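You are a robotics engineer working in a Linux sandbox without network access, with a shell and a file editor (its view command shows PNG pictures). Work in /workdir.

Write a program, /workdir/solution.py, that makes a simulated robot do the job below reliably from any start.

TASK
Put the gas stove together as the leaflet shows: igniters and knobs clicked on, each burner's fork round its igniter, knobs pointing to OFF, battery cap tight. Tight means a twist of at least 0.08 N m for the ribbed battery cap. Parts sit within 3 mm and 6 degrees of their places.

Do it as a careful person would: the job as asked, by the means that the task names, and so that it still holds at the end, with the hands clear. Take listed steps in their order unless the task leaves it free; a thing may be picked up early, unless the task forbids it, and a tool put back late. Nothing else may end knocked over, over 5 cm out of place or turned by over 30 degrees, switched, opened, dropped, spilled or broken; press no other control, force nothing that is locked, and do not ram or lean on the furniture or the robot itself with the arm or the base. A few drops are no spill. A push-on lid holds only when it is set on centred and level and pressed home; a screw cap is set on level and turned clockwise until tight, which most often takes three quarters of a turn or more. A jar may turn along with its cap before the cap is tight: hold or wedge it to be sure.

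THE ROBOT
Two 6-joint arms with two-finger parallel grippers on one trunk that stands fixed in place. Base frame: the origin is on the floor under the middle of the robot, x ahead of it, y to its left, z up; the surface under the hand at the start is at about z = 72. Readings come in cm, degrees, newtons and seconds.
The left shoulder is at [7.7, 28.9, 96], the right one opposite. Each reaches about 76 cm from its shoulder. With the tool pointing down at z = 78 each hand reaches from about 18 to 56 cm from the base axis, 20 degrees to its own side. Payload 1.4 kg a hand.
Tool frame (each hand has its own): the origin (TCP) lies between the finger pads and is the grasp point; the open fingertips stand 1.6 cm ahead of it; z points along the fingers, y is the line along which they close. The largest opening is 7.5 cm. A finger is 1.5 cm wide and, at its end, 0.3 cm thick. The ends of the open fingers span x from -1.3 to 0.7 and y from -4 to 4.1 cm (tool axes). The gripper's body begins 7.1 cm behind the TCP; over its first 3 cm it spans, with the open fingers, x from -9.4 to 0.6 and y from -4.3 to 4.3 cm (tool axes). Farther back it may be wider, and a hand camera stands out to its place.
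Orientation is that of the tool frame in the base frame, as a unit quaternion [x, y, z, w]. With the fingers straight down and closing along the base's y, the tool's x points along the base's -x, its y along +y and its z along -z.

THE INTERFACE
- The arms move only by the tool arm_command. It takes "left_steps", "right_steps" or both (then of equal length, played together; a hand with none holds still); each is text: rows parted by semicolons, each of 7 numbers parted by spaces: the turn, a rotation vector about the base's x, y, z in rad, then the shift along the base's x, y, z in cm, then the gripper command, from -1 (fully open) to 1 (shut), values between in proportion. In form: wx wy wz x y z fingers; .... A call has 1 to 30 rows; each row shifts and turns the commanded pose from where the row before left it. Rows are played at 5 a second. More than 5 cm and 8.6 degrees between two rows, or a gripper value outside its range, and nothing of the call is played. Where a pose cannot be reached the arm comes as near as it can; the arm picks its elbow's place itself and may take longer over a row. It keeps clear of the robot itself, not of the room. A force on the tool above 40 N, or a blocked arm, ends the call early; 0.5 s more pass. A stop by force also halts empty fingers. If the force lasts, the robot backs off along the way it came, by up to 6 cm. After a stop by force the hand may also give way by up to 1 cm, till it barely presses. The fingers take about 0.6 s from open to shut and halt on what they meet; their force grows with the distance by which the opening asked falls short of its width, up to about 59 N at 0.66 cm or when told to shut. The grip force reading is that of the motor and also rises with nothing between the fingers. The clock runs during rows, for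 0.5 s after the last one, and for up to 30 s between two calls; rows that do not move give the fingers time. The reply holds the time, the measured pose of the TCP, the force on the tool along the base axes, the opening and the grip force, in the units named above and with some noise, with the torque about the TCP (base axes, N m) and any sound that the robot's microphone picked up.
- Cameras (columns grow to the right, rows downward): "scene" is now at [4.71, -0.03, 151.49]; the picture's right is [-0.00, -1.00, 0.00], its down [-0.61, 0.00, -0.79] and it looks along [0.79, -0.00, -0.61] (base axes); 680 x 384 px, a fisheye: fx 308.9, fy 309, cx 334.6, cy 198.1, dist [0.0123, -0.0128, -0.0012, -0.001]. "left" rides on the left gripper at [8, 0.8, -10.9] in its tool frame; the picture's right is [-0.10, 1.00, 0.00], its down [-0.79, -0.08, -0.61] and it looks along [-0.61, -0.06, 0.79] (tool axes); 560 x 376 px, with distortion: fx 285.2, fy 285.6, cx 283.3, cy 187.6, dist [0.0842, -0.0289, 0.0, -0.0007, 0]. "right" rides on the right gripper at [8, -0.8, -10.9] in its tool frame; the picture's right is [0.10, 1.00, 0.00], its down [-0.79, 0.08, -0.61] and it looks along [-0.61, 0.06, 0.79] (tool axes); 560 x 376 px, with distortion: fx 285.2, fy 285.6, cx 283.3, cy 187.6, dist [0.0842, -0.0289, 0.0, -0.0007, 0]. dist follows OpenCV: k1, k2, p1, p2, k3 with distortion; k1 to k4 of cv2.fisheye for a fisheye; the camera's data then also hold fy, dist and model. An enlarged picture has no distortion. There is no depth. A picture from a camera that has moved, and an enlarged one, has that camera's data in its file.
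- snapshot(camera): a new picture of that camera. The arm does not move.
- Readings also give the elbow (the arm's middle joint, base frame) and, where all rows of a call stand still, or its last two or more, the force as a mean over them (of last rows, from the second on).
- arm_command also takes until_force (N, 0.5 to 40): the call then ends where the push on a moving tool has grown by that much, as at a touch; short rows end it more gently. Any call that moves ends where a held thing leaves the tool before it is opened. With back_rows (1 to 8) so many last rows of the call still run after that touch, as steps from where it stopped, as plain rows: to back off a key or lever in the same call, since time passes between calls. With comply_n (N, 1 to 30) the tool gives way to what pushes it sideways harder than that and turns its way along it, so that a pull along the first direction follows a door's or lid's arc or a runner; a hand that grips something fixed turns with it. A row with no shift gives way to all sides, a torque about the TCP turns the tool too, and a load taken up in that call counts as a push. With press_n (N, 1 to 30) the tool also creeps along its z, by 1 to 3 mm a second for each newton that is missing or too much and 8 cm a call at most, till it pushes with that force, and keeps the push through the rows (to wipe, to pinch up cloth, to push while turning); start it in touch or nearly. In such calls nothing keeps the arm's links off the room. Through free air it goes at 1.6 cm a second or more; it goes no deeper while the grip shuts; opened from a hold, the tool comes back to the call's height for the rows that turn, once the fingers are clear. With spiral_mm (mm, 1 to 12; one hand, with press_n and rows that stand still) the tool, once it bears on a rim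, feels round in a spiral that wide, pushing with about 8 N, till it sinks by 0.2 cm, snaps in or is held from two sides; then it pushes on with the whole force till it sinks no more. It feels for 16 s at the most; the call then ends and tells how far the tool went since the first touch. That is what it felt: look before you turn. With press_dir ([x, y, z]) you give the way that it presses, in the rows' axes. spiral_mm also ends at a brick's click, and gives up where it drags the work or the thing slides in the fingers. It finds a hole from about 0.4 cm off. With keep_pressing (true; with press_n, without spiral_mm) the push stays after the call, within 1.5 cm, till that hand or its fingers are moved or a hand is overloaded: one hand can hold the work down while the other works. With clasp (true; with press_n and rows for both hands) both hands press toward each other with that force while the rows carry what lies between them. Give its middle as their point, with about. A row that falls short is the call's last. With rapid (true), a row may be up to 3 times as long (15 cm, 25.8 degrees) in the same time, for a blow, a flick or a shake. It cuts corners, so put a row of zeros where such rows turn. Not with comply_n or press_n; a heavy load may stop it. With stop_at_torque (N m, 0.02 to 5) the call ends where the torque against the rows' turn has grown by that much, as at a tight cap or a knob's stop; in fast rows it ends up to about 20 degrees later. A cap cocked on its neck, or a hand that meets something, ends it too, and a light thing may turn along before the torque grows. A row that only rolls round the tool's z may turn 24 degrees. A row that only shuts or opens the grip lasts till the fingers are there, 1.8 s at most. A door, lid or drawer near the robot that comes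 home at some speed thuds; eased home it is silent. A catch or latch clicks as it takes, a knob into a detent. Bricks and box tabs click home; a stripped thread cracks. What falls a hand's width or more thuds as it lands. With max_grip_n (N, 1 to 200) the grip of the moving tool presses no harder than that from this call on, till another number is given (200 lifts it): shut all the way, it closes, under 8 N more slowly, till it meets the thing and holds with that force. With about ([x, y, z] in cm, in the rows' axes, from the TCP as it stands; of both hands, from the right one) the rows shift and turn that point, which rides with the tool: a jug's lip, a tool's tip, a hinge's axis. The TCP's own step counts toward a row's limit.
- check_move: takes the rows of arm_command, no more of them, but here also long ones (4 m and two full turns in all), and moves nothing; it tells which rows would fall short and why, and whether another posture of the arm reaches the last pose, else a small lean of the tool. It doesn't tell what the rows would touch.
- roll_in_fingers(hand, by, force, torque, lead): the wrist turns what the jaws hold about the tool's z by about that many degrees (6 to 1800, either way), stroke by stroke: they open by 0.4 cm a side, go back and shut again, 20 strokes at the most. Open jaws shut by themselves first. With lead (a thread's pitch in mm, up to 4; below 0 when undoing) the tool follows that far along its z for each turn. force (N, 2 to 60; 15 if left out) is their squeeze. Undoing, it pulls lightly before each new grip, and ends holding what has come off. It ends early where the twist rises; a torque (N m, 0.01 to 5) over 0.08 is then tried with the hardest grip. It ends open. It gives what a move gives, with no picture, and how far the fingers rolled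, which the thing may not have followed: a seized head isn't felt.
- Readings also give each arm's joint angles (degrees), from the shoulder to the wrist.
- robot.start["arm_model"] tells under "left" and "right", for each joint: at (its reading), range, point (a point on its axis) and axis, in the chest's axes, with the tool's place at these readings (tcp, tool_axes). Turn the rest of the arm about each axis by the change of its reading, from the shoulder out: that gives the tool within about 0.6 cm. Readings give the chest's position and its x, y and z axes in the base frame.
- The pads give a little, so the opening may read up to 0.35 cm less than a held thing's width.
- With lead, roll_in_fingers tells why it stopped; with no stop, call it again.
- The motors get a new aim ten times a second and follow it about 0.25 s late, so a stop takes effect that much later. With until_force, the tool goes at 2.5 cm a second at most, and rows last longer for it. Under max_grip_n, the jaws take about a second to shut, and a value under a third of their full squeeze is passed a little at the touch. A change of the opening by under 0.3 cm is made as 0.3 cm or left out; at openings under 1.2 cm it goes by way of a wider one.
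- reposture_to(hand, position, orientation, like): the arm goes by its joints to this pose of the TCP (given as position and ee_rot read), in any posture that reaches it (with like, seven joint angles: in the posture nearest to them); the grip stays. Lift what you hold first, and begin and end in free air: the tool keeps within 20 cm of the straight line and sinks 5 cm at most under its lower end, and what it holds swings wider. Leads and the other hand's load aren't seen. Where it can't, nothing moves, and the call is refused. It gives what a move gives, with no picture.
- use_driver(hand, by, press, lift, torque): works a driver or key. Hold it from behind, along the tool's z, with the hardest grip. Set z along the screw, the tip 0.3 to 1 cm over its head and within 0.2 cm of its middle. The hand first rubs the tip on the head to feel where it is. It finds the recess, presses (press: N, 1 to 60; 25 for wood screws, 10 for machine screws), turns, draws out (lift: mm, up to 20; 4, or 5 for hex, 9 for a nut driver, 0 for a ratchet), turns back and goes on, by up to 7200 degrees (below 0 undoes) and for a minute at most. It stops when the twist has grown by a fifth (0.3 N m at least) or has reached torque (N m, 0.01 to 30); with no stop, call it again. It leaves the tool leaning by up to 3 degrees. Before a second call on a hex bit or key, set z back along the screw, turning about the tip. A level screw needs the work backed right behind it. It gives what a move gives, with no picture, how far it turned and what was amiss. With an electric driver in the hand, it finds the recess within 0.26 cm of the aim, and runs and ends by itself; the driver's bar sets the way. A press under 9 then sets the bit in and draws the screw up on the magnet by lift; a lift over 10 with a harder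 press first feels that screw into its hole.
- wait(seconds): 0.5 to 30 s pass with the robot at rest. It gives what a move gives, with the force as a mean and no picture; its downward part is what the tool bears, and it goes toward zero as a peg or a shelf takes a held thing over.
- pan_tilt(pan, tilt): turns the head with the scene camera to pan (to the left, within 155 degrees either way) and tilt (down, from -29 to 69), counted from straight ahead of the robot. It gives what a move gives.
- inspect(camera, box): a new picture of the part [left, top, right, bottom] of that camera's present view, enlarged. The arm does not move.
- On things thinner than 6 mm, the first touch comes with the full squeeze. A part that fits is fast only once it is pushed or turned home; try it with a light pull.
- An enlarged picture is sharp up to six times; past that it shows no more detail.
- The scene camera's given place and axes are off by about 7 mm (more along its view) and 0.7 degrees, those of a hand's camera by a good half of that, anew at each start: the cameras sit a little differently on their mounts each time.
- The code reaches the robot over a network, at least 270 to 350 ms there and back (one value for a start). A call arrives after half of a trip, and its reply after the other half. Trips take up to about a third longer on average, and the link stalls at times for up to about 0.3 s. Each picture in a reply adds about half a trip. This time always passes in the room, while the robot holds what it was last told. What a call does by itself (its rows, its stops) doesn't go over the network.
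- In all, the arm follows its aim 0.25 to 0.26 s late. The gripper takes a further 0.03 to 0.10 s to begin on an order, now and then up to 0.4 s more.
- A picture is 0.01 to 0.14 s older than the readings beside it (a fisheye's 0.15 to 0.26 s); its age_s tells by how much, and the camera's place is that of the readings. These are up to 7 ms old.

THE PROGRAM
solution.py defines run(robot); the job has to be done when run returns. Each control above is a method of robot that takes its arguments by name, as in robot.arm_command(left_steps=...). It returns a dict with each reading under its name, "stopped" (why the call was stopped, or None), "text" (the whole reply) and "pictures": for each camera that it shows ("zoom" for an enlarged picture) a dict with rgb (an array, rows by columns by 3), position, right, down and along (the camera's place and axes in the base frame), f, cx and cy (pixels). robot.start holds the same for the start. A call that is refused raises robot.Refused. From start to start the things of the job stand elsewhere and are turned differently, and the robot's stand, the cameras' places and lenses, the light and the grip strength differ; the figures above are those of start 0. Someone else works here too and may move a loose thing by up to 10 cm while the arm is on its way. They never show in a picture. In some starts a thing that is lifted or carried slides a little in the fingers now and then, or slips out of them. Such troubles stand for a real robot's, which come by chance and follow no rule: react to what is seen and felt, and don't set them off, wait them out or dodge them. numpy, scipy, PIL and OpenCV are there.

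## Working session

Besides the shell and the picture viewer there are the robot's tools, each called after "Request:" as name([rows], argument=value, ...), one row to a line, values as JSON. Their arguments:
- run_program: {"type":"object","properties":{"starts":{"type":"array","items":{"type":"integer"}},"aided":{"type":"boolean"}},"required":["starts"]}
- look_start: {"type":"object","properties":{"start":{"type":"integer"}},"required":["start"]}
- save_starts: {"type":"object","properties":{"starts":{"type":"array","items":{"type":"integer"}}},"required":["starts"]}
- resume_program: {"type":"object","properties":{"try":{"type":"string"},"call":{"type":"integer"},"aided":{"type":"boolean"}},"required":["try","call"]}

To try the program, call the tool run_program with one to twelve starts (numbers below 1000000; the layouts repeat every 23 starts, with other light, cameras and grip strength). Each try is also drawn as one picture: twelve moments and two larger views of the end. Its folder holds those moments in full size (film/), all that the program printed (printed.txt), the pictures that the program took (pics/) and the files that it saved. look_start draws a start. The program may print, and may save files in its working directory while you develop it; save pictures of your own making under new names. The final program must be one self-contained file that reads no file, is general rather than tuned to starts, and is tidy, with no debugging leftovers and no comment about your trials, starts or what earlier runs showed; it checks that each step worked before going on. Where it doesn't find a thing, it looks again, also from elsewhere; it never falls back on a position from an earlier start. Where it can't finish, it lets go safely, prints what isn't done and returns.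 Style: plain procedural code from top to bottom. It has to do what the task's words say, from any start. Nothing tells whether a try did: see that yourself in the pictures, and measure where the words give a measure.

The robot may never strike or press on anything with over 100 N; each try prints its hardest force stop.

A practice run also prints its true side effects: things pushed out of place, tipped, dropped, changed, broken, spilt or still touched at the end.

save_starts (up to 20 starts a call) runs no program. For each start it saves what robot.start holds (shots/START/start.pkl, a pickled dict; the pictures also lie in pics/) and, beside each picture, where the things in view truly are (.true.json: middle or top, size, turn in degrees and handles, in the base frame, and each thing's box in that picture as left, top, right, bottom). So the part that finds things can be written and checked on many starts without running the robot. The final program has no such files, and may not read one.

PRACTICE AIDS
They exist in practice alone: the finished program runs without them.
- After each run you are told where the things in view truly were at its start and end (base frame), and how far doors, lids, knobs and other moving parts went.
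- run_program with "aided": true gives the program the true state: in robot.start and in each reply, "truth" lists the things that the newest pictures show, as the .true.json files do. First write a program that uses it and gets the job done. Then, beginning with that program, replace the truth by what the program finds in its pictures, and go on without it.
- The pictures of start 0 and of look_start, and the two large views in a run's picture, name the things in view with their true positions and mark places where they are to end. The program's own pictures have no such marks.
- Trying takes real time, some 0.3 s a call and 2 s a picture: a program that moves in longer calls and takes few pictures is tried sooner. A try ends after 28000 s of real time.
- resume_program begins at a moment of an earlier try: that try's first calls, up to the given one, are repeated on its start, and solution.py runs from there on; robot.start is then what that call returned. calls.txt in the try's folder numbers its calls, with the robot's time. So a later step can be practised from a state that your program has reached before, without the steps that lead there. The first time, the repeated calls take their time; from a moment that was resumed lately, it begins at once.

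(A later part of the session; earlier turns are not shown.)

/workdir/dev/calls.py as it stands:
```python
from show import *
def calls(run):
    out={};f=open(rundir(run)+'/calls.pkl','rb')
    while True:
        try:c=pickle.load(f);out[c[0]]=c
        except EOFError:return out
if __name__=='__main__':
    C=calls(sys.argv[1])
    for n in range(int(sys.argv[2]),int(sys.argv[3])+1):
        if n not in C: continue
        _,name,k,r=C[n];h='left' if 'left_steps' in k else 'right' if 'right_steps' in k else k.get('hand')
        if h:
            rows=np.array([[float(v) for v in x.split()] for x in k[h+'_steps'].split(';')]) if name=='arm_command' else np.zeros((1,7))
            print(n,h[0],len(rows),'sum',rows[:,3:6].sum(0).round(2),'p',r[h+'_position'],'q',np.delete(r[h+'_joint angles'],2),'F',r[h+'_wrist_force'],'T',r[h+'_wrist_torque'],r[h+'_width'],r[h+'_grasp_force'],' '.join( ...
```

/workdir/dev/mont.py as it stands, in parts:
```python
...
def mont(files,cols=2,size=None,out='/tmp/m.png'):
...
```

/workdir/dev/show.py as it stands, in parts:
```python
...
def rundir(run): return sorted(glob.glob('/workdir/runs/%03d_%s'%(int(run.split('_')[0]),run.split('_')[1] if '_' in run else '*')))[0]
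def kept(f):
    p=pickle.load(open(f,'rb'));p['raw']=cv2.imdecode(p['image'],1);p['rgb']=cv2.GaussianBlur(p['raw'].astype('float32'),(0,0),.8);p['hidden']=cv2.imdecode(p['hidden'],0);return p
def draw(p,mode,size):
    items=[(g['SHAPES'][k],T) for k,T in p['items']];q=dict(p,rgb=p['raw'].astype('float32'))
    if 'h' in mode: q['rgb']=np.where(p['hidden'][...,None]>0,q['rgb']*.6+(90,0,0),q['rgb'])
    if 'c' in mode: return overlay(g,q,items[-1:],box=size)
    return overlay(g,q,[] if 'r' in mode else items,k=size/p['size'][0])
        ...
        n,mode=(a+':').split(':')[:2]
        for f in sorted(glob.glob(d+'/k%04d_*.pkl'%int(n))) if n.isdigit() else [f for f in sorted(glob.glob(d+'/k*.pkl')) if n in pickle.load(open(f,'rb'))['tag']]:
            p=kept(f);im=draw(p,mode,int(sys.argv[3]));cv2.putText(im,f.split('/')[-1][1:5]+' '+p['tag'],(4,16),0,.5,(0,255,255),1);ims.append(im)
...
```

```bash
cd /workdir; for s in 3 7; do echo "=== $s"; awk '/==  17/{p=1} p' runs/024_start$s/notes.txt | grep -v "^3|.*pulse\|stove 0\|^4|\|sighting\|lost\|scene" | cut -c1-170; done; cd dev; python calls.py 24_start1 196 234 | cut -c1-260
```

```text
=== 3
0|122 ==  17 battery cap 0 t 450
1|122 plan small burner head True 23.24 right 15.00
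1|125 thing small burner head 0.88 [-0.08,-0.25,-0.18,0.1,-0.24,-0.] -0.00
1|127 thing small burner head 0.84 [-0.12,0.06,-0.09,0.,-0.07,-0.02] -0.02
2|127 settled 0 off 0.10 dz -1.20 turn [0.01,1.26,0.05]
3|128 lower 1.75 1.21 1.50 55.00
1|128 down [0.06,0.15,-0.,0.,0.07,-0.01] [-6.5,1.3,4.1]
1|130 gripped 4.52 [0.06,-0.15,-0.02,0.01,-0.08,-0.] gap -0.01
3|133 lower 1.70 1.16 1.50 52.84
0|136 ==  fetched t 505
1|136 plan battery cap True 131.20 right 58.00
1|138 thing battery cap 0.91 [-0.23,-0.16,-4.02,0.26,-0.49,0.09] 0.09
3|140 lower -2.96 -2.99 0.00 70.82
1|141 thing battery cap 0.56 [-0.11,-0.19,0.25,-0.34,0.37,0.16] 0.25
2|143 settled 2 off 0.13 dz -0.41 turn [-1.39,-0.92,-1.37]
3|144 lower 0.41 2.03 0.70 70.08
1|144 down [1.33,3.5,1.33,-0.71,0.04,-1.56] [-11.2,0.5,4.2]
0|144 SETBACK the fingers do not get round the battery cap
1|149 plan battery cap True 118.60 right 58.00
1|151 thing battery cap 0.30 [-0.21,0.11,9.07,-0.65,-0.37,-0.07] 0.18
0|151 SETBACK the battery cap is not where it was
1|162 plan battery cap True 133.95 right 58.00
1|165 thing battery cap 0.90 [-0.37,-0.11,-1.25,0.26,-0.6,0.16] 0.13
1|167 thing battery cap 0.23 [0.1,0.12,0.3,0.05,0.11,0.05] 0.17
0|167 SETBACK the battery cap is not seen well
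1|172 plan battery cap True 143.40 right 58.00
1|174 thing battery cap 0.85 [0.02,-0.56,0.6,0.38,0.06,0.25] 0.37
1|176 thing battery cap 0.91 [-0.01,0.68,-0.98,0.33,0.,-0.29] 0.09
2|177 settled 1 off 0.14 dz -2.57 turn [0.1,4.,-1.07]
3|178 lower 2.57 2.38 0.70 71.76
1|178 down [-0.05,-1.91,1.06,-0.03,0.15,0.16] [0.6,-0.3,1.3]
1|180 gripped 2.86 [1.08,1.33,0.23,-0.33,-0.08,0.09] gap -0.23
3|183 lower 1.43 0.98 1.50 48.42
0|186 ==  fetched t 661
1|186 plan battery cap False 12.09 left 10.00
1|191 thing battery cap 0.85 [0.16,-0.28,-0.24,0.19,-0.06,-0.06] 6.14
1|193 thing battery cap 0.84 [-0.08,-0.11,1.85,0.06,0.12,-0.1] 6.04
2|193 settled 0 off 0.12 dz -1.23 turn [0.95,1.57,1.82]
3|194 lower 1.23 0.79 0.70 51.61
1|194 down [-0.51,-0.72,-1.89,-0.06,-0.19,0.43] [-0.5,1.,1.]
1|196 gripped 2.92 [-0.43,0.52,-1.84,-0.07,0.15,0.13] gap 0.11
1|199 held 0.79 [0.11,-0.07,-0.02,0.04,-0.,0.02]
1|199 held 0.80 [0.11,-0.14,-0.03,0.02,-0.01,0.05]
1|199 held 0.80 [0.14,-0.13,0.12,0.02,-0.01,0.05]
2|203 settled 2 off 0.04 dz -0.88 turn [0.19,1.41,-0.05]
1|203    aimed off [0.26,0.04,2.88] turn [0.59,-1.3,0.05] F [4.,-2.,-0.] w 2.92 
3|204 lower 1.63 2.07 2.50 50.23
1|206    entered off [-0.28,-0.01,1.05] turn [0.59,0.67,-0.03] F [-0.,0.,1.] w 2.92 TRUE-EST z -7.25 tilt 0
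2|209 settled 2 off 0.05 dz -0.41 turn [-0.31,0.58,0.05]
1|209    aimed off [0.19,-0.01,1.06] turn [0.57,-0.32,-0.05] F [3.,-1.,0.] w 2.92 
3|210 lower 1.16 0.52 2.50 50.53
1|212    entered off [0.05,0.04,0.61] turn [0.72,-0.03,0.02] F [-1.,-1.,6.] w 2.93 TRUE-EST z -6.81 tilt 0
1|213 stroke 0 6 False lag [-0.68,0.45,0.36,-0.3,-0.36,0.19] [0.06,-0.05,0.1] [2.3,-2.3,2.8] 2.92
2|218 settled 2 off 0.14 dz -0.40 turn [-0.06,0.37,0.2]
1|221 stroke 1 10 False lag [-0.84,0.44,0.21,-0.31,-0.34,0.25] [0.03,-0.01,0.1] [1.5,-1.4,2.7] 2.92
2|224 settled 0 off 0.07 dz -0.40 turn [-0.29,0.45,0.08]
1|227 stroke 2 10 False lag [-0.52,0.46,0.36,-0.36,-0.17,0.37] [0.09,-0.1,0.09] [1.3,-1.4,2.4] 2.87
2|230 settled 0 off 0.07 dz -0.37 turn [-0.39,0.31,0.09]
1|233 stroke 3 10 False lag [-0.52,0.44,0.2,-0.36,-0.28,0.36] [0.03,-0.04,0.11] [0.5,-1.3,1.] 2.92
2|237 settled 1 off 0.11 dz -0.56 turn [0.15,0.62,0.11]
1|240 stroke 4 10 False lag [-0.53,0.63,0.51,-0.32,-0.26,0.4] [0.06,-0.04,0.06] [4.8,-4.2,4.7] 2.92
2|246 settled 3 off 0.12 dz -0.62 turn [-0.72,0.86,0.31]
1|249 stroke 5 10 False lag [-0.94,0.5,0.12,-0.35,-0.38,0.48] [0.02,-0.1,0.11] [0.2,-0.6,1.] 2.88
2|253 settled 1 off 0.10 dz -0.49 turn [0.16,0.63,-0.]
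1|256 stroke 6 10 False lag [-0.53,0.62,0.35,-0.39,-0.24,0.28] [0.,-0.03,0.11] [0.,0.,0.6] 2.92
2|260 settled 1 off 0.09 dz -0.56 turn [0.1,0.83,0.34]
1|263 stroke 7 10 False lag [-0.76,0.53,0.36,-0.34,-0.32,0.41] [0.05,-0.06,0.09] [-0.5,1.2,1.9] 2.92
2|266 settled 0 off 0.06 dz -0.46 turn [-0.28,0.46,-0.03]
1|269 stroke 8 10 False lag [-0.59,0.38,0.53,-0.37,-0.26,0.42] [0.,0.02,0.07] [1.4,-0.6,2.5] 2.88
2|273 settled 1 off 0.04 dz -0.60 turn [0.31,0.53,-0.23]
1|276 stroke 9 10 False lag [-0.61,0.54,0.35,-0.37,-0.21,0.35] [0.02,-0.02,0.12] [3.2,-1.5,2.3] 2.90
2|279 settled 0 off 0.14 dz -0.53 turn [0.05,0.49,0.1]
1|282 stroke 10 10 False lag [-0.69,0.45,0.2,-0.35,-0.16,0.48] [-0.01,-0.05,0.09] [-1.1,0.,1.6] 2.92
2|287 settled 2 off 0.06 dz -0.55 turn [-0.41,1.13,0.33]
1|290 STOP stopped in row 7 (left hand): the torque grew by the amount asked; the commanded pose is now the measured one
1|290 stroke 11 10 True lag [-0.71,-0.24,70.37,0.02,-0.09,0.48] [-0.07,-0.03,-0.11] [0.,-0.1,-0.2] 2.90
2|295 settled 0 off 0.11 dz -0.35 turn [0.01,-0.01,0.21]
1|298 STOP stopped in row 14 (left hand): the held thing left the tool; the commanded pose is now the measured one
0|298 SETBACK stopped in row 14 (left hand): the held thing left the tool; the commanded pose is now the measured one
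0|303 ==  18 pan support -1 t 1253
1|303 plan pan support False 46.06 left 25.00
1|306 thing pan support 0.97 [0.3,0.07,-0.08,0.36,0.29,0.13] 0.17
1|308 thing pan support 0.94 [-0.02,-0.05,-0.04,-0.01,-0.03,-0.] 0.16
2|308 settled 0 off 0.08 dz -1.14 turn [-0.43,1.2,0.07]
3|309 lower 1.14 0.43 0.70 58.01
1|309 down [0.23,-0.67,0.08,0.14,0.16,0.7] [0.2,-0.2,2.4]
1|311 gripped 0.55 [-0.08,0.47,0.19,0.47,-0.04,0.5] gap 0.63
1|315 held 0.88 [-0.23,0.06,-0.23,-0.04,-0.02,0.05]
3|318 lower -0.58 0.01 0.00 55.02
2|319 settled 1 off 0.07 dz -0.17 turn [-0.12,0.02,-0.25]
1|319    aimed off [-0.02,-0.01,0.62] turn [0.12,0.02,0.25] F [1.,0.,-4.] w 0.55 
3|320 lower 0.92 1.00 2.50 54.82
1|322    entered off [-0.16,0.04,-0.03] turn [0.12,0.58,0.27] F [-2.,1.,-1.] w 0.55 TRUE-EST z 0.08 tilt 0
1|327 seated pan support 0.88 [0.03,0.01,0.3,-0.04,-0.06,-0.04]
1|327    truth TRUE-EST z -0.05 tilt 0
0|327 ==  end t 1327
=== 7
0|126 ==  17 battery cap 0 t 450
1|126 plan battery cap True 78.11 right 56.00
1|130 thing battery cap 0.91 [0.,0.05,3.23,0.27,-0.29,0.03] 0.06
1|132 thing battery cap 0.80 [-0.21,0.85,-3.74,-0.03,0.06,-0.01] 0.05
2|133 settled 1 off 0.02 dz -1.62 turn [-0.7,2.64,-4.09]
3|134 lower 1.62 1.28 0.70 68.64
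1|134 down [0.86,-1.56,4.27,0.08,0.07,0.31] [-3.7,0.4,2.2]
1|136 gripped 2.90 [3.97,1.59,1.76,0.33,-0.13,0.08] gap 0.33
3|139 lower 1.30 0.86 1.50 50.57
0|142 ==  fetched t 511
1|142 plan battery cap False 22.42 left 20.00
1|146 thing battery cap 0.60 [-0.19,0.,11.98,0.06,0.1,-0.03] 6.17
1|148 thing battery cap 0.83 [-0.03,-0.02,-0.,0.01,-0.03,-0.01] 6.16
2|148 settled 0 off 0.07 dz -1.15 turn [0.87,1.06,0.28]
3|149 lower 1.15 1.11 0.70 52.51
1|149 down [-0.16,0.05,-0.38,-0.03,-0.07,0.05] [-2.6,1.2,1.1]
1|151 gripped 2.90 [-0.41,0.04,-0.39,-0.01,0.12,0.03] gap 0.03
1|154 held 0.73 [0.27,0.13,-0.1,-0.05,-0.01,-0.02]
1|154 held 0.72 [0.31,0.25,-0.12,-0.04,-0.01,-0.03]
1|154 held 0.72 [0.36,0.28,-0.14,-0.05,-0.,-0.03]
2|157 settled 1 off 0.07 dz -1.08 turn [0.16,1.38,-0.36]
1|157    aimed off [0.38,0.01,3.08] turn [0.6,-1.26,0.36] F [1.,-1.,-0.] w 2.90 
3|158 lower 1.83 2.32 2.50 51.46
1|160    entered off [-0.33,0.01,0.76] turn [0.76,1.29,0.31] F [-1.,0.,3.] w 2.90 
2|164 settled 3 off 0.05 dz -0.30 turn [-0.99,0.05,-0.3]
1|164    aimed off [0.05,-0.02,0.95] turn [0.87,0.47,0.3] F [4.,-1.,-0.] w 2.90 
3|165 lower 1.05 0.39 2.50 51.84
1|167    entered off [0.11,0.03,0.58] turn [0.82,0.46,0.34] F [1.,-1.,7.] w 2.92 
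1|168 stroke 0 5 False lag [-0.37,0.26,0.28,-0.09,-0.05,0.04] [-0.02,0.2,0.06] [-8.,2.6,1.1] 2.92
2|171 settled 0 off 0.01 dz -0.18 turn [0.04,-0.09,0.12]
1|174 stroke 1 10 False lag [-0.03,0.01,0.5,-0.11,0.04,0.07] [0.03,0.08,0.1] [-7.6,3.5,2.1] 2.90
2|178 settled 1 off 0.07 dz -0.43 turn [0.23,0.31,-0.06]
1|181 stroke 2 10 False lag [0.38,0.11,0.41,-0.1,0.09,0.22] [-0.01,0.02,0.09] [-6.1,2.,2.3] 2.92
2|184 settled 0 off 0.15 dz -0.28 turn [0.1,-0.3,-0.]
1|187 stroke 3 10 False lag [0.51,0.41,0.21,-0.13,0.14,0.12] [0.03,-0.05,0.1] [-8.7,4.,2.4] 2.90
2|190 settled 0 off 0.10 dz -0.28 turn [0.15,-0.18,0.25]
1|193 stroke 4 10 False lag [0.37,0.21,0.07,-0.09,0.11,0.17] [0.,-0.01,0.07] [-7.,3.5,1.6] 2.88
2|197 settled 1 off 0.15 dz -0.36 turn [0.22,0.2,0.16]
1|200 stroke 5 10 False lag [0.13,0.1,0.08,-0.12,0.13,0.18] [-0.01,0.05,0.05] [-7.8,3.3,1.4] 2.92
2|203 settled 0 off 0.08 dz -0.27 turn [-0.05,-0.22,0.1]
1|206 stroke 6 10 False lag [0.14,0.11,0.07,-0.09,0.01,0.17] [0.03,0.02,0.05] [-7.3,3.2,1.3] 2.90
2|209 settled 0 off 0.13 dz -0.28 turn [0.28,-0.15,0.16]
1|212 stroke 7 10 False lag [0.03,0.31,-0.12,-0.11,0.08,0.21] [0.04,0.03,0.1] [-6.4,2.9,1.9] 2.90
2|215 settled 0 off 0.14 dz -0.46 turn [0.02,-0.2,0.34]
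1|218 stroke 8 10 False lag [0.04,0.21,0.22,-0.08,0.06,0.32] [0.02,-0.01,0.09] [-6.7,2.2,3.3] 2.92
2|221 settled 0 off 0.09 dz -0.32 turn [-0.04,-0.19,-0.04]
1|224 stroke 9 10 False lag [0.12,0.27,0.05,-0.1,-0.04,0.19] [0.02,0.,0.1] [-6.4,3.1,1.4] 2.92
2|228 settled 1 off 0.07 dz -0.62 turn [0.46,-0.35,0.06]
1|231 stroke 10 10 False lag [0.28,0.28,0.06,-0.09,0.01,0.44] [0.07,-0.06,0.1] [-5.8,0.5,3.5] 2.88
2|234 settled 0 off 0.14 dz -0.48 turn [0.14,-0.06,0.26]
1|237 STOP stopped in row 9 (left hand): the torque grew by the amount asked; the commanded pose is now the measured one
1|237 stroke 11 10 True lag [-0.25,-0.53,61.93,0.38,0.08,0.45] [-0.05,0.01,-0.21] [-1.8,0.9,-0.1] 2.88
2|243 settled 1 off 0.10 dz -0.41 turn [0.5,0.73,0.]
1|246 STOP stopped in row 5 (left hand): the torque grew by the amount asked; the commanded pose is now the measured one
1|252 seated battery cap 0.80 [1.05,0.8,-0.18,-0.04,0.04,0.06]
1|252    truth 
0|252 ==  19 pan support 1 t 1115
1|252 plan pan support False 47.76 right 30.00
1|257 thing pan support 0.96 [-0.41,0.12,-0.26,-0.07,-0.61,-0.13] -0.11
1|259 thing pan support 0.99 [-0.05,0.02,-0.,-0.03,-0.06,-0.03] -0.15
2|259 settled 0 off 0.06 dz -1.30 turn [-0.29,1.24,0.13]
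3|260 lower 1.30 1.30 0.70 53.23
1|260 down [0.6,0.13,-0.12,0.04,0.11,0.01] [-4.5,0.9,1.5]
1|262 gripped 0.57 [0.1,-0.39,-0.14,-0.06,-0.14,0.04] gap -0.01
1|265 held 0.88 [0.17,0.02,0.41,0.09,0.03,-0.02]
2|276 settled 8 off 0.15 dz -1.07 turn [-0.6,0.62,-0.2]
1|276    aimed off [0.12,0.01,1.46] turn [0.1,-0.69,0.15] F [-3.,-2.,-5.] w 0.57 
3|277 lower 1.76 1.55 2.50 57.46
1|279    entered off [-0.1,-0.04,0.] turn [0.35,0.34,0.13] F [-4.,-2.,-1.] w 0.57 TRUE-EST z 0.05 tilt 1
1|284 seated pan support 0.86 [0.16,0.26,0.05,0.03,-0.03,-0.09]
1|284    truth TRUE-EST z -0.05 tilt 0
0|284 ==  end t 1222
196 r 1 sum [0. 0. 0.] p [53.91, 4.04, 82.09] q [ 32.   61.6  51.   38.2  68.7 -37.5] F [7.1, 4.1, 2.9] T [-0.12, 0.06, -0.03] 2.92 13.9 
197 r 2 sum [0. 0. 0.] p [53.91, 4.04, 82.09] q [ 32.   61.6  51.1  38.2  68.7 -37.5] F [6.6, 4.9, 3.2] T [-0.12, 0.09, -0.07] 2.92 14.2 
198 r 18 sum [-1.67  0.34 -2.24] p [53.37, 4.84, 81.97] q [ 40.7  64.6  45.3  43.2 114.9  40.3] F [-6.6, -6.8, 1.3] T [-0.03, -0.02, 0.12] 2.92 13.5 
199 r 1 sum [0.95 0.41 1.69] p [53.44, 4.85, 82.07] q [ 40.6  64.6  45.2  43.2 115.   40.3] F [2.3, 1.8, 1.5] T [-0.14, 0.07, 0.01] 2.92 13.6 
200 r 2 sum [0. 0. 0.] p [53.5, 4.76, 82.08] q [ 40.5  64.6  45.2  43.2 115.   40.3] F [-0.3, -0.3, 0.1] T [-0.02, 0.0, 0.02] 4.6 0.0 
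201 r 18 sum [ 0.41 -1.27 -0.7 ] p [53.71, 3.8, 82.15] q [ 31.8  61.6  50.8  39.4  68.5 -37.2] F [-9.8, -5.4, -0.1] T [0.0, -0.09, -0.05] 4.6 0.0 
202 r 3 sum [0.06 0.31 1.29] p [54.0, 4.12, 82.25] q [ 31.9  61.6  50.9  38.2  68.5 -37.2] F [4.9, 1.5, -0.7] T [0.01, -0.06, -0.02] 4.6 0.1 
203 r 3 sum [0.29 0.32 0.1 ] p [53.55, 3.79, 81.53] q [ 32.   61.6  52.   38.3  69.  -37.2] F [4.8, 3.2, 0.3] T [-0.05, 0.08, -0.01] 4.6 0.1 
204 r 3 sum [-0.44 -0.33 -0.72] p [53.81, 3.91, 81.46] q [ 32.   61.6  52.4  37.1  69.4 -37.2] F [2.7, 2.4, -0.7] T [0.04, -0.02, -0.01] 4.6 0.1 
205 r 1 sum [0. 0. 0.] p [53.84, 3.8, 81.43] q [ 32.   61.6  52.4  37.3  69.4 -37.3] F [0.5, 0.0, 0.5] T [-0.06, -0.04, -0.05] 2.88 13.9 
206 r 2 sum [0. 0. 0.] p [53.84, 3.8, 81.43] q [ 32.   61.6  52.4  37.3  69.4 -37.3] F [1.0, 0.3, 0.1] T [0.01, -0.02, -0.02] 2.88 13.5 
207 r 18 sum [-1.26  0.56 -1.66] p [53.08, 4.85, 81.42] q [ 40.7  64.9  45.8  43.  114.3  40.3] F [-4.5, -5.8, -0.9] T [-0.08, 0.04, 0.1] 2.88 13.6 
208 r 1 sum [0.66 0.42 1.14] p [53.18, 4.86, 81.5] q [ 40.6  64.7  46.1  42.7 114.4  40.4] F [6.1, 6.2, 3.7] T [-0.12, 0.09, -0.05] 2.88 13.7 
209 r 2 sum [0. 0. 0.] p [53.23, 4.8, 81.51] q [ 40.6  64.7  46.1  42.7 114.5  40.4] F [0.5, 0.4, 0.2] T [0.0, 0.02, 0.0] 4.6 0.0 
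210 r 18 sum [ 0.7  -1.28 -0.15] p [53.82, 3.93, 82.11] q [ 31.9  62.1  49.9  39.7  68.7 -37.4] F [-8.0, -4.9, 0.1] T [0.02, -0.06, -0.09] 4.6 0.0 
211 r 1 sum [0. 0. 0.] p [54.03, 3.83, 82.13] q [ 31.7  62.1  49.9  39.5  68.6 -37.7] F [-2.8, -1.8, 1.2] T [-0.08, -0.02, -0.08] 2.92 14.1 
212 r 2 sum [0. 0. 0.] p [54.03, 3.84, 82.13] q [ 31.7  62.1  49.9  39.5  68.5 -37.7] F [-3.1, -1.0, 1.7] T [-0.05, -0.05, -0.07] 2.92 13.9 
213 r 18 sum [-1.36  0.87 -1.  ] p [53.34, 4.85, 82.12] q [ 40.8  64.6  45.   43.6 115.3  40.2] F [-5.9, -7.4, 0.8] T [-0.05, 0.0, 0.08] 2.92 14.1 
214 r 1 sum [0.92 0.42 1.84] p [53.41, 4.84, 82.24] q [ 40.8  64.2  45.6  43.  115.5  40.2] F [4.9, 5.5, 4.2] T [-0.06, 0.06, 0.07] 2.92 14.4 
215 r 2 sum [0. 0. 0.] p [53.44, 4.8, 82.25] q [ 40.8  64.2  45.6  43.  115.5  40.1] F [-1.6, -3.5, -0.6] T [0.03, -0.07, 0.01] 4.64 0.1 
216 r 18 sum [ 0.44 -1.28 -0.85] p [53.77, 3.87, 82.04] q [ 31.8  62.1  49.9  39.9  68.5 -37.3] F [-7.4, -2.9, 0.7] T [-0.02, -0.05, -0.09] 4.64 0.1 
217 r 1 sum [0. 0. 0.] p [53.97, 3.76, 82.06] q [ 31.7  62.1  49.9  39.7  68.6 -37.7] F [-4.2, -2.1, 0.4] T [-0.02, 0.0, -0.1] 2.88 13.1 
218 r 2 sum [0. 0. 0.] p [53.97, 3.76, 82.06] q [ 31.7  62.1  49.9  39.7  68.6 -37.7] F [-3.7, -3.1, 0.4] T [-0.08, -0.06, -0.06] 2.88 13.0 
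219 r 18 sum [-1.36  0.87 -1.  ] p [53.26, 4.84, 82.04] q [ 40.7  64.2  45.9  43.  114.8  40.3] F [-6.8, -6.8, 0.8] T [0.01, -0.09, 0.11] 2.88 13.5 
220 r 1 sum [0.84 0.41 1.76] p [53.35, 4.83, 82.16] q [ 40.7  64.   46.1  42.7 114.9  40.2] F [5.5, 6.5, 4.3] T [-0.09, 0.07, -0.04] 2.88 12.4 
221 r 2 sum [0. 0. 0.] p [53.36, 4.77, 82.18] q [ 40.6  63.9  46.4  42.5 114.9  40.3] F [0.0, 0.2, 0.0] T [-0.02, 0.01, -0.01] 4.56 0.0 
222 r 18 sum [ 0.52 -1.27 -0.77] p [53.89, 3.84, 82.09] q [ 31.7  61.8  50.5  39.2  68.6 -37.4] F [-3.5, -2.0, -0.1] T [0.03, -0.03, -0.1] 4.56 0.0 
223 r 1 sum [0. 0. 0.] p [54.0, 3.81, 82.11] q [ 31.7  61.9  50.5  39.1  68.5 -37.8] F [-7.1, -2.5, -0.4] T [-0.01, -0.08, -0.11] 2.88 13.3 
224 r 2 sum [0. 0. 0.] p [54.0, 3.81, 82.1] q [ 31.7  61.9  50.4  39.1  68.5 -37.8] F [-5.4, -3.2, 1.0] T [-0.08, -0.1, -0.04] 2.88 13.7 
225 r 18 sum [-1.36  0.87 -1.  ] p [53.32, 4.83, 82.09] q [ 40.7  64.1  45.9  42.9 114.7  39.9] F [-6.3, -7.3, 1.7] T [0.05, -0.04, 0.21] 2.88 12.7 
226 r 1 sum [0.9  0.4  1.81] p [53.38, 4.86, 82.24] q [ 40.6  64.2  45.7  43.  114.8  39.8] F [5.0, 3.2, 2.9] T [0.03, 0.05, 0.07] 2.88 13.7 
227 r 2 sum [0. 0. 0.] p [53.44, 4.73, 82.23] q [ 40.5  64.2  45.6  43.1 114.8  39.8] F [0.2, -0.6, -0.2] T [0.01, 0.01, 0.01] 4.56 0.1 
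228 r 18 sum [ 0.46 -1.26 -0.82] p [53.71, 3.87, 82.05] q [ 31.9  61.5  51.2  38.9  68.6 -37.2] F [-9.8, -4.0, 0.6] T [-0.05, -0.1, -0.06] 4.56 0.1 
229 r 1 sum [0. 0. 0.] p [53.93, 3.75, 82.08] q [ 31.6  61.7  50.6  39.1  68.5 -37.7] F [-4.1, -2.7, 1.6] T [-0.02, 0.01, -0.05] 2.84 12.7 
230 r 2 sum [0. 0. 0.] p [53.93, 3.75, 82.08] q [ 31.6  61.8  50.6  39.1  68.4 -37.7] F [-5.3, -2.7, 0.7] T [0.0, -0.06, -0.01] 2.84 12.6 
231 r 18 sum [-1.36  0.87 -1.  ] p [52.54, 3.86, 82.72] q [37.3 54.5 63.3 28.7 96.5  7.8] F [0.0, 0.1, 0.3] T [-0.01, 0.03, -0.04] 0.0 39.8 stopped in row 10 (right hand): the held thing left the tool; the commanded pose is now the measured one
233 r 3 sum [0. 0. 0.] p [52.51, 3.89, 82.74] q [37.4 54.5 63.3 28.8 96.5  7.8] F [1.7, 1.2, -0.9] T [0.0, 0.01, -0.01] 1.2 0.0 
234 r 1 sum [0. 0. 0.] p [52.54, 3.84, 82.74] q [37.3 54.5 63.3 28.8 96.5  7.8] F [-0.5, 0.1, -0.3] T [0.0, 0.01, -0.01] 1.2 0.1 
```

```bash
cd /workdir/dev; python - <<'E'
from show import *
ims=[]
for run,n in (('24_start1',142-1),('24_start1',232),('24_start3',145),('24_start3',152),('24_start3',168),('24_start3',299),('24_start3',303),('24_start0',244),('24_start1',454)):
    for f in sorted(glob.glob(rundir(run)+'/k%04d_*.pkl'%n))[:1] or sorted(glob.glob(rundir(run)+'/k%04d_*.pkl'%(n-1)))[:1]:
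        p=kept(f);im=draw(p,'r',460);cv2.putText(im,run+' %d %s'%(n,p['tag']),(4,16),0,.5,(0,255,255),1);ims.append(im)
mont(ims,3)
E
```

```text
(no output)
```

View /tmp/m.png

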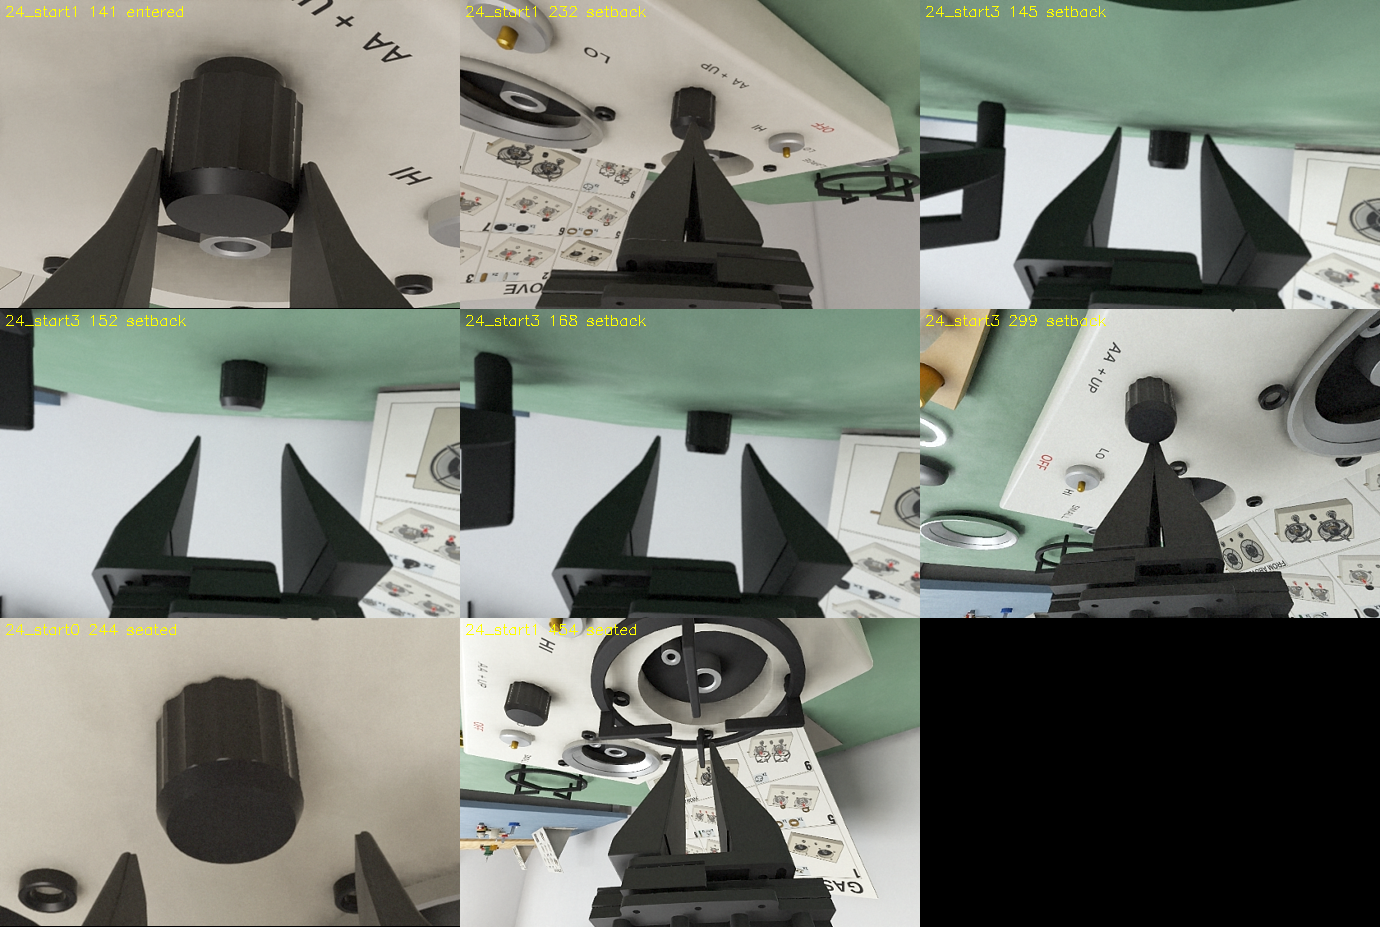

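```bash
cd /workdir; sed -n '/^1|423/,/^1|449/p' runs/024_start1/notes.txt | cut -c1-140; sed -n '/^1|74 /,/^1|89/p' runs/024_start1/notes.txt | cut -c1-140; sed -n '/^1|258/,/^1|271/p' runs/024_start0/notes.txt | cut -c1-140; sed -n '/^1|265/,/^1|279/p' runs/024_start7/notes.txt | cut -c1-140; cd dev; python calls.py 24_start1 421 435 | cut -c1-200;  python calls.py 24_start3 138 144 | cut -c1-200; grep "^.|1[34][0-9] " ../runs/024_start3/notes.txt | tail -14 | cut -c1-140
```

```text
1|423 held 0.81 [0.11,0.06,0.35,0.06,-0.01,0.02]
1|424 stove 0.71 [-0.36,-0.02,-0.23,-0.,-0.38,0.19] [0.41,0.68,0.44,0.17,0.2,0.19]
4|425 glide left 59.03 [0.11,1.45,0.8,-1.,-0.8,0.78] [-0.08,-0.07,0.3,0.81,0.61,-0.19]
3|426 pulse [-1.03,-0.85,0.] [-0.17,-0.33,-0.11]
3|427 pulse [-0.81,-0.72,0.] [-0.04,-0.53,0.01]
3|428 pulse [-0.79,-0.47,0.] [-0.09,-0.37,0.07]
3|429 pulse [-0.7,-0.,0.] [0.12,0.01,-0.04]
3|430 pulse [-0.81,-0.15,0.] [-0.11,-0.02,0.02]
3|431 pulse [-0.7,-0.14,0.] [-0.46,-0.25,-0.05]
3|432 pulse [-0.2,0.,0.] [0.61,0.07,0.03]
3|433 pulse [-0.88,0.24,0.] [-0.12,0.6,0.1]
3|434 pulse [-0.7,-0.4,0.] [0.35,-0.45,-0.11]
2|434 settled 8 off 0.30 dz -0.54 turn [0.13,0.09,0.01]
1|434    aimed off [-0.33,0.03,0.94] turn [-0.47,0.15,-0.26] F [-3.,0.,-4.] w 0.56 
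3|435 lower 1.24 0.59 2.50 58.55
1|436 stove 0.80 [-0.24,0.21,0.09,-0.04,-0.12,0.05] [0.4,0.63,0.46,0.14,0.21,0.15]
1|437    entered off [-0.87,-0.26,0.56] turn [-0.65,1.18,-0.45] F [-10.,2.,1.] w 0.56 TRUE-EST z 0.09 tilt 1
4|438 glide left 58.37 [-0.01,-1.45,-0.8,1.,-0.01,-0.03] [0.02,0.46,-1.74,1.73,-0.01,-0.11]
1|439 held 0.83 [-0.23,-0.11,0.2,0.08,0.01,-0.15]
4|440 glide left 58.40 [0.09,1.45,0.8,-1.,0.8,0.78] [-0.01,-0.18,0.97,1.47,0.16,-0.28]
3|441 lower -0.73 -0.11 0.00 58.31
3|442 pulse [-1.6,-0.,0.] [-0.15,0.06,-0.04]
3|443 pulse [-1.6,-0.,0.] [0.17,-0.09,-0.01]
3|444 pulse [-1.6,-0.11,0.] [-0.01,0.01,0.02]
3|445 pulse [-1.6,-0.09,0.] [-0.01,0.01,0.03]
3|446 pulse [-1.6,-0.,0.] [0.01,-0.02,-0.04]
2|446 settled 5 off 0.93 dz 0.03 turn [-0.5,-1.46,0.29]
1|446    aimed off [-0.98,-0.02,0.42] turn [0.11,1.53,-0.29] F [0.,-1.,-3.] w 0.56 
3|447 lower 0.72 0.24 2.50 58.11
1|448 stove 0.76 [-0.24,0.18,0.1,-0.01,-0.14,0.07] [0.42,0.67,0.49,0.15,0.19,0.16]
1|449    entered off [-1.34,-0.03,0.21] turn [-0.02,2.03,-0.13] F [-7.,0.,0.] w 0.56 TRUE-EST z 0.04 tilt 2
1|74 held 0.86 [-1.49,2.46,4.07,-0.14,-0.13,0.1]
1|75 stove 0.91 [0.25,-0.15,-0.26,0.09,-0.01,-0.03] [1.17,0.87,0.9,0.3,0.13,0.23]
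4|76 glide right 57.02 [0.4,1.45,-0.8,-1.,0.8,-0.78] [-0.05,-0.18,0.31,1.9,-0.03,-0.07]
3|77 lower -0.91 -0.31 0.00 57.01
3|78 pulse [-1.6,-0.06,0.] [-0.02,-0.2,0.02]
3|79 pulse [-1.6,-0.07,0.] [-0.39,-0.22,-0.08]
3|80 pulse [-1.6,-0.15,0.] [-0.4,0.14,0.05]
3|81 pulse [-1.6,-0.1,0.] [-0.42,-0.2,-0.02]
3|82 pulse [-1.6,0.,0.] [-0.22,-0.02,-0.07]
3|83 pulse [-1.6,-0.,0.] [-0.27,-0.01,0.07]
3|84 pulse [-1.51,-0.,0.] [-0.19,0.03,0.02]
3|85 pulse [-1.12,-0.14,0.] [-0.32,-0.27,-0.]
3|86 pulse [-1.09,-0.13,0.] [-0.11,-0.08,-0.04]
2|86 settled 8 off 0.17 dz -1.25 turn [-0.77,0.77,-0.25]
1|86    aimed off [0.16,0.,2.39] turn [0.44,-1.12,0.36] F [0.,0.,-2.] w 0.64 
3|87 lower 2.04 2.13 2.50 56.91
1|88 stove 0.90 [0.01,0.17,-0.08,-0.04,0.01,-0.17] [1.16,0.89,1.11,0.49,0.14,0.32]
1|89    entered off [-0.39,-0.01,0.43] turn [0.48,0.81,0.14] F [1.,1.,4.] w 0.64 TRUE-EST z -0.03 tilt 1
1|258 held 0.79 [-0.08,0.05,-0.16,0.11,0.01,-0.05]
1|258 held 0.78 [-0.08,0.05,-0.16,0.12,0.01,-0.06]
1|258 held 0.79 [-0.08,0.06,-0.16,0.12,0.01,-0.06]
1|259 stove 0.68 [0.35,0.16,0.24,-0.04,0.41,0.28] [0.46,0.68,0.46,0.16,0.22,0.18]
4|260 glide right 61.72 [0.4,1.45,0.8,-1.,-0.8,0.78] [-0.11,-0.67,0.32,0.85,0.61,0.06]
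3|261 pulse [-1.13,-0.85,0.06] [-0.25,-0.44,-0.05]
3|262 pulse [-1.06,-0.57,0.] [-0.51,-0.57,-0.]
3|263 pulse [-0.49,-0.15,0.] [0.14,0.04,0.02]
3|264 pulse [-0.7,-0.15,0.] [-0.24,-0.23,-0.13]
3|265 pulse [-0.35,-0.,0.] [0.11,0.07,0.13]
3|266 pulse [-0.59,-0.,0.] [-0.11,0.11,-0.02]
3|267 pulse [-0.37,-0.18,0.] [-0.04,-0.24,0.05]
3|268 pulse [-0.41,0.,0.] [-0.36,-0.05,-0.]
2|268 settled 8 off 0.02 dz -1.63 turn [-1.08,1.26,-0.12]
1|268    aimed off [0.38,-0.03,2.08] turn [0.47,-1.59,0.12] F [1.,1.,-4.] w 0.54 
3|269 lower 2.38 2.08 2.50 61.76
1|270 stove 0.77 [0.3,0.26,0.11,0.,0.24,0.15] [0.41,0.66,0.43,0.13,0.2,0.14]
1|271    entered off [-0.16,0.07,0.12] turn [0.27,-0.,0.1] F [2.,0.,-0.] w 0.54 TRUE-EST z 0.03 tilt 0
1|265 held 0.88 [0.17,0.02,0.41,0.09,0.03,-0.02]
1|266 stove 0.77 [0.25,-0.1,-0.04,0.03,0.03,0.14] [0.4,0.74,0.42,0.17,0.21,0.2]
4|267 glide right 57.41 [-0.4,-1.28,0.8,-1.,-0.8,-0.48] [-0.27,-0.14,-0.23,1.15,0.44,0.29]
3|268 pulse [-1.,-1.11,-0.24] [-0.09,-0.76,-0.27]
3|269 pulse [-0.82,-0.19,0.] [-0.24,-0.27,-0.15]
3|270 pulse [-0.55,0.22,0.] [-0.22,0.48,0.04]
3|271 pulse [-0.32,-0.3,0.] [0.21,-0.35,-0.04]
3|272 pulse [-0.58,0.18,0.] [-0.12,0.24,-0.01]
3|273 pulse [-0.44,0.,0.] [-0.22,-0.03,-0.03]
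3|274 pulse [-0.28,-0.,0.] [0.24,0.13,0.05]
3|275 pulse [-0.49,-0.37,0.] [-0.25,-0.32,0.06]
3|276 pulse [-0.23,0.25,0.] [0.11,0.22,-0.06]
2|276 settled 8 off 0.15 dz -1.07 turn [-0.6,0.62,-0.2]
1|276    aimed off [0.12,0.01,1.46] turn [0.1,-0.69,0.15] F [-3.,-2.,-5.] w 0.57 
3|277 lower 1.76 1.55 2.50 57.46
1|278 stove 0.79 [0.15,0.14,0.11,-0.07,0.21,0.02] [0.37,0.67,0.39,0.14,0.18,0.16]
1|279    entered off [-0.1,-0.04,0.] turn [0.35,0.34,0.13] F [-4.,-2.,-1.] w 0.57 TRUE-EST z 0.05 tilt 1
421 l 5 sum [2.28 0.9  8.8 ] p [60.64, 48.64, 79.29] q [-16.3  59.4  61.8  27.4 103.4  17.8] F [-0.1, 0.4, -6.8] T [-0.07, 0.04, 0.04] 0.56 51.7 
422 l 30 sum [  1.55 -33.69   2.6 ] p [63.15, 16.76, 86.37] q [ 10.   60.4  43.2  47.3  71.2 -32.5] F [0.2, 0.5, -2.7] T [0.13, 0.2, 0.06] 0.56 51.6 
425 l 4 sum [ 0.19 -0.26 -1.41] p [63.51, 16.68, 85.0] q [ 10.   60.5  46.6  42.7  71.2 -32. ] F [1.2, -0.7, -2.1] T [0.19, 0.11, -0.01] 0.56 52.0 
426 l 3 sum [-0.05  0.69  1.43] p [63.58, 16.65, 84.96] q [  9.9  60.4  47.   42.2  70.8 -32.1] F [2.7, -0.8, -4.3] T [0.08, 0.06, -0.04] 0.56 52.3 
427 l 3 sum [ 0.07 -0.03 -0.03] p [63.58, 16.6, 85.0] q [  9.8  60.5  46.9  42.2  70.2 -32.1] F [1.7, -0.4, -4.1] T [0.04, 0.06, -0.03] 0.56 52.3 
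428 l 3 sum [-0.01 -0.05  0.04] p [63.58, 16.49, 85.01] q [  9.8  60.5  46.9  42.1  69.9 -32.1] F [6.5, -0.9, -3.5] T [0.09, 0.13, 0.0] 0.56 52.0 
429 l 3 sum [-0.   -0.11  0.01] p [63.53, 16.52, 84.93] q [  9.8  60.4  47.1  42.   69.9 -32.1] F [-2.7, 0.0, -4.9] T [0.05, 0.03, 0.0] 0.56 52.1 
430 l 3 sum [-0.05  0.03 -0.09] p [63.57, 16.51, 84.95] q [  9.8  60.5  47.1  41.9  69.9 -32.1] F [-1.9, 0.5, -4.9] T [0.08, 0.06, 0.02] 0.56 51.9 
431 l 3 sum [ 0.04 -0.01  0.03] p [63.75, 16.41, 85.06] q [  9.7  60.5  47.1  41.4  69.6 -32.1] F [2.0, -0.8, -3.1] T [0.07, 0.03, 0.03] 0.56 52.1 
432 l 3 sum [ 0.18 -0.1   0.14] p [63.46, 16.4, 84.93] q [  9.8  60.5  47.1  42.1  69.6 -32.1] F [-4.5, 0.2, -5.0] T [0.11, 0.05, 0.0] 0.56 52.0 
433 l 3 sum [-0.3  -0.01 -0.17] p [63.59, 16.57, 84.94] q [  9.8  60.4  47.1  41.9  70.3 -32.1] F [-1.5, 0.7, -5.3] T [0.11, 0.06, -0.04] 0.56 52.0 
434 l 3 sum [0.14 0.18 0.02] p [63.42, 16.54, 84.89] q [  9.8  60.5  47.1  42.3  69.9 -32.1] F [-2.7, 0.1, -3.9] T [0.05, 0.04, -0.03] 0.56 52.8 
435 l 4 sum [-1.6   0.38 -4.45] p [63.0, 16.62, 84.36] q [  9.8  60.8  47.2  43.2  69.9 -32.1] F [-10.3, 1.6, 1.0] T [-0.02, -0.12, 0.01] 0.56 52.0 
139 r 11 sum [ 0.07 -0.33 -4.18] p [75.71, -34.86, 73.62] q [  0.2  94.9  15.6  15.3 111.8  15.4] F [0.2, -1.0, 3.3] T [0.44, 0.94, 0.11] 5.15 0.1 
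140 r 4 sum [ 1.56 -0.04  5.45] p [76.65, -34.95, 76.63] q [1.000e-01 9.260e+01 1.530e+01 1.540e+01 1.117e+02 1.530e+01] F [1.1, 0.4, -1.9] T [-0.02, 0.08, 0.02] 5.15 0.0 
142 r 3 sum [-1.16 -0.09 -3.43] p [76.6, -34.6, 76.48] q [1.000e-01 9.160e+01 1.730e+01 1.490e+01 1.104e+02 1.530e+01] F [-1.1, 0.9, 0.0] T [0.04, -0.03, 0.08] 5.15 0.1 
143 r 3 sum [0.69 0.35 1.6 ] p [76.86, -34.43, 76.29] q [1.000e-01 9.260e+01 1.610e+01 1.420e+01 1.098e+02 1.530e+01] F [1.2, -0.1, -2.2] T [0.0, -0.03, 0.03] 5.15 0.1 
144 r 4 sum [-0.74  0.19 -3.07] p [75.94, -34.41, 74.25] q [1.000e-01 9.170e+01 2.090e+01 1.290e+01 1.098e+02 1.530e+01] F [-11.2, 0.5, 4.2] T [0.02, 0.0, 0.02] 5.15 0.0 
0|136 ==  fetched t 505
1|136 plan battery cap True 131.20 right 58.00
4|137 glide right 70.04 [-0.09,1.45,0.8,-1.,-0.15,-0.11] [-0.01,0.01,-0.14,0.31,-0.19,-0.14]
1|138 thing battery cap 0.91 [-0.23,-0.16,-4.02,0.26,-0.49,0.09] 0.09
4|139 glide right 69.88 [0.15,1.45,-0.8,1.,0.8,0.78] [-0.03,0.52,2.75,1.11,-0.03,0.05]
3|140 lower -2.96 -2.99 0.00 70.82
1|141 thing battery cap 0.56 [-0.11,-0.19,0.25,-0.34,0.37,0.16] 0.25
3|142 pulse [-0.,-1.6,0.] [0.57,-1.34,0.06]
3|143 pulse [-0.86,-0.43,0.] [-0.83,-0.75,-0.]
2|143 settled 2 off 0.13 dz -0.41 turn [-1.39,-0.92,-1.37]
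3|144 lower 0.41 2.03 0.70 70.08
1|144 down [1.33,3.5,1.33,-0.71,0.04,-1.56] [-11.2,0.5,4.2]
0|144 SETBACK the fingers do not get round the battery cap
1|149 plan battery cap True 118.60 right 58.00
```

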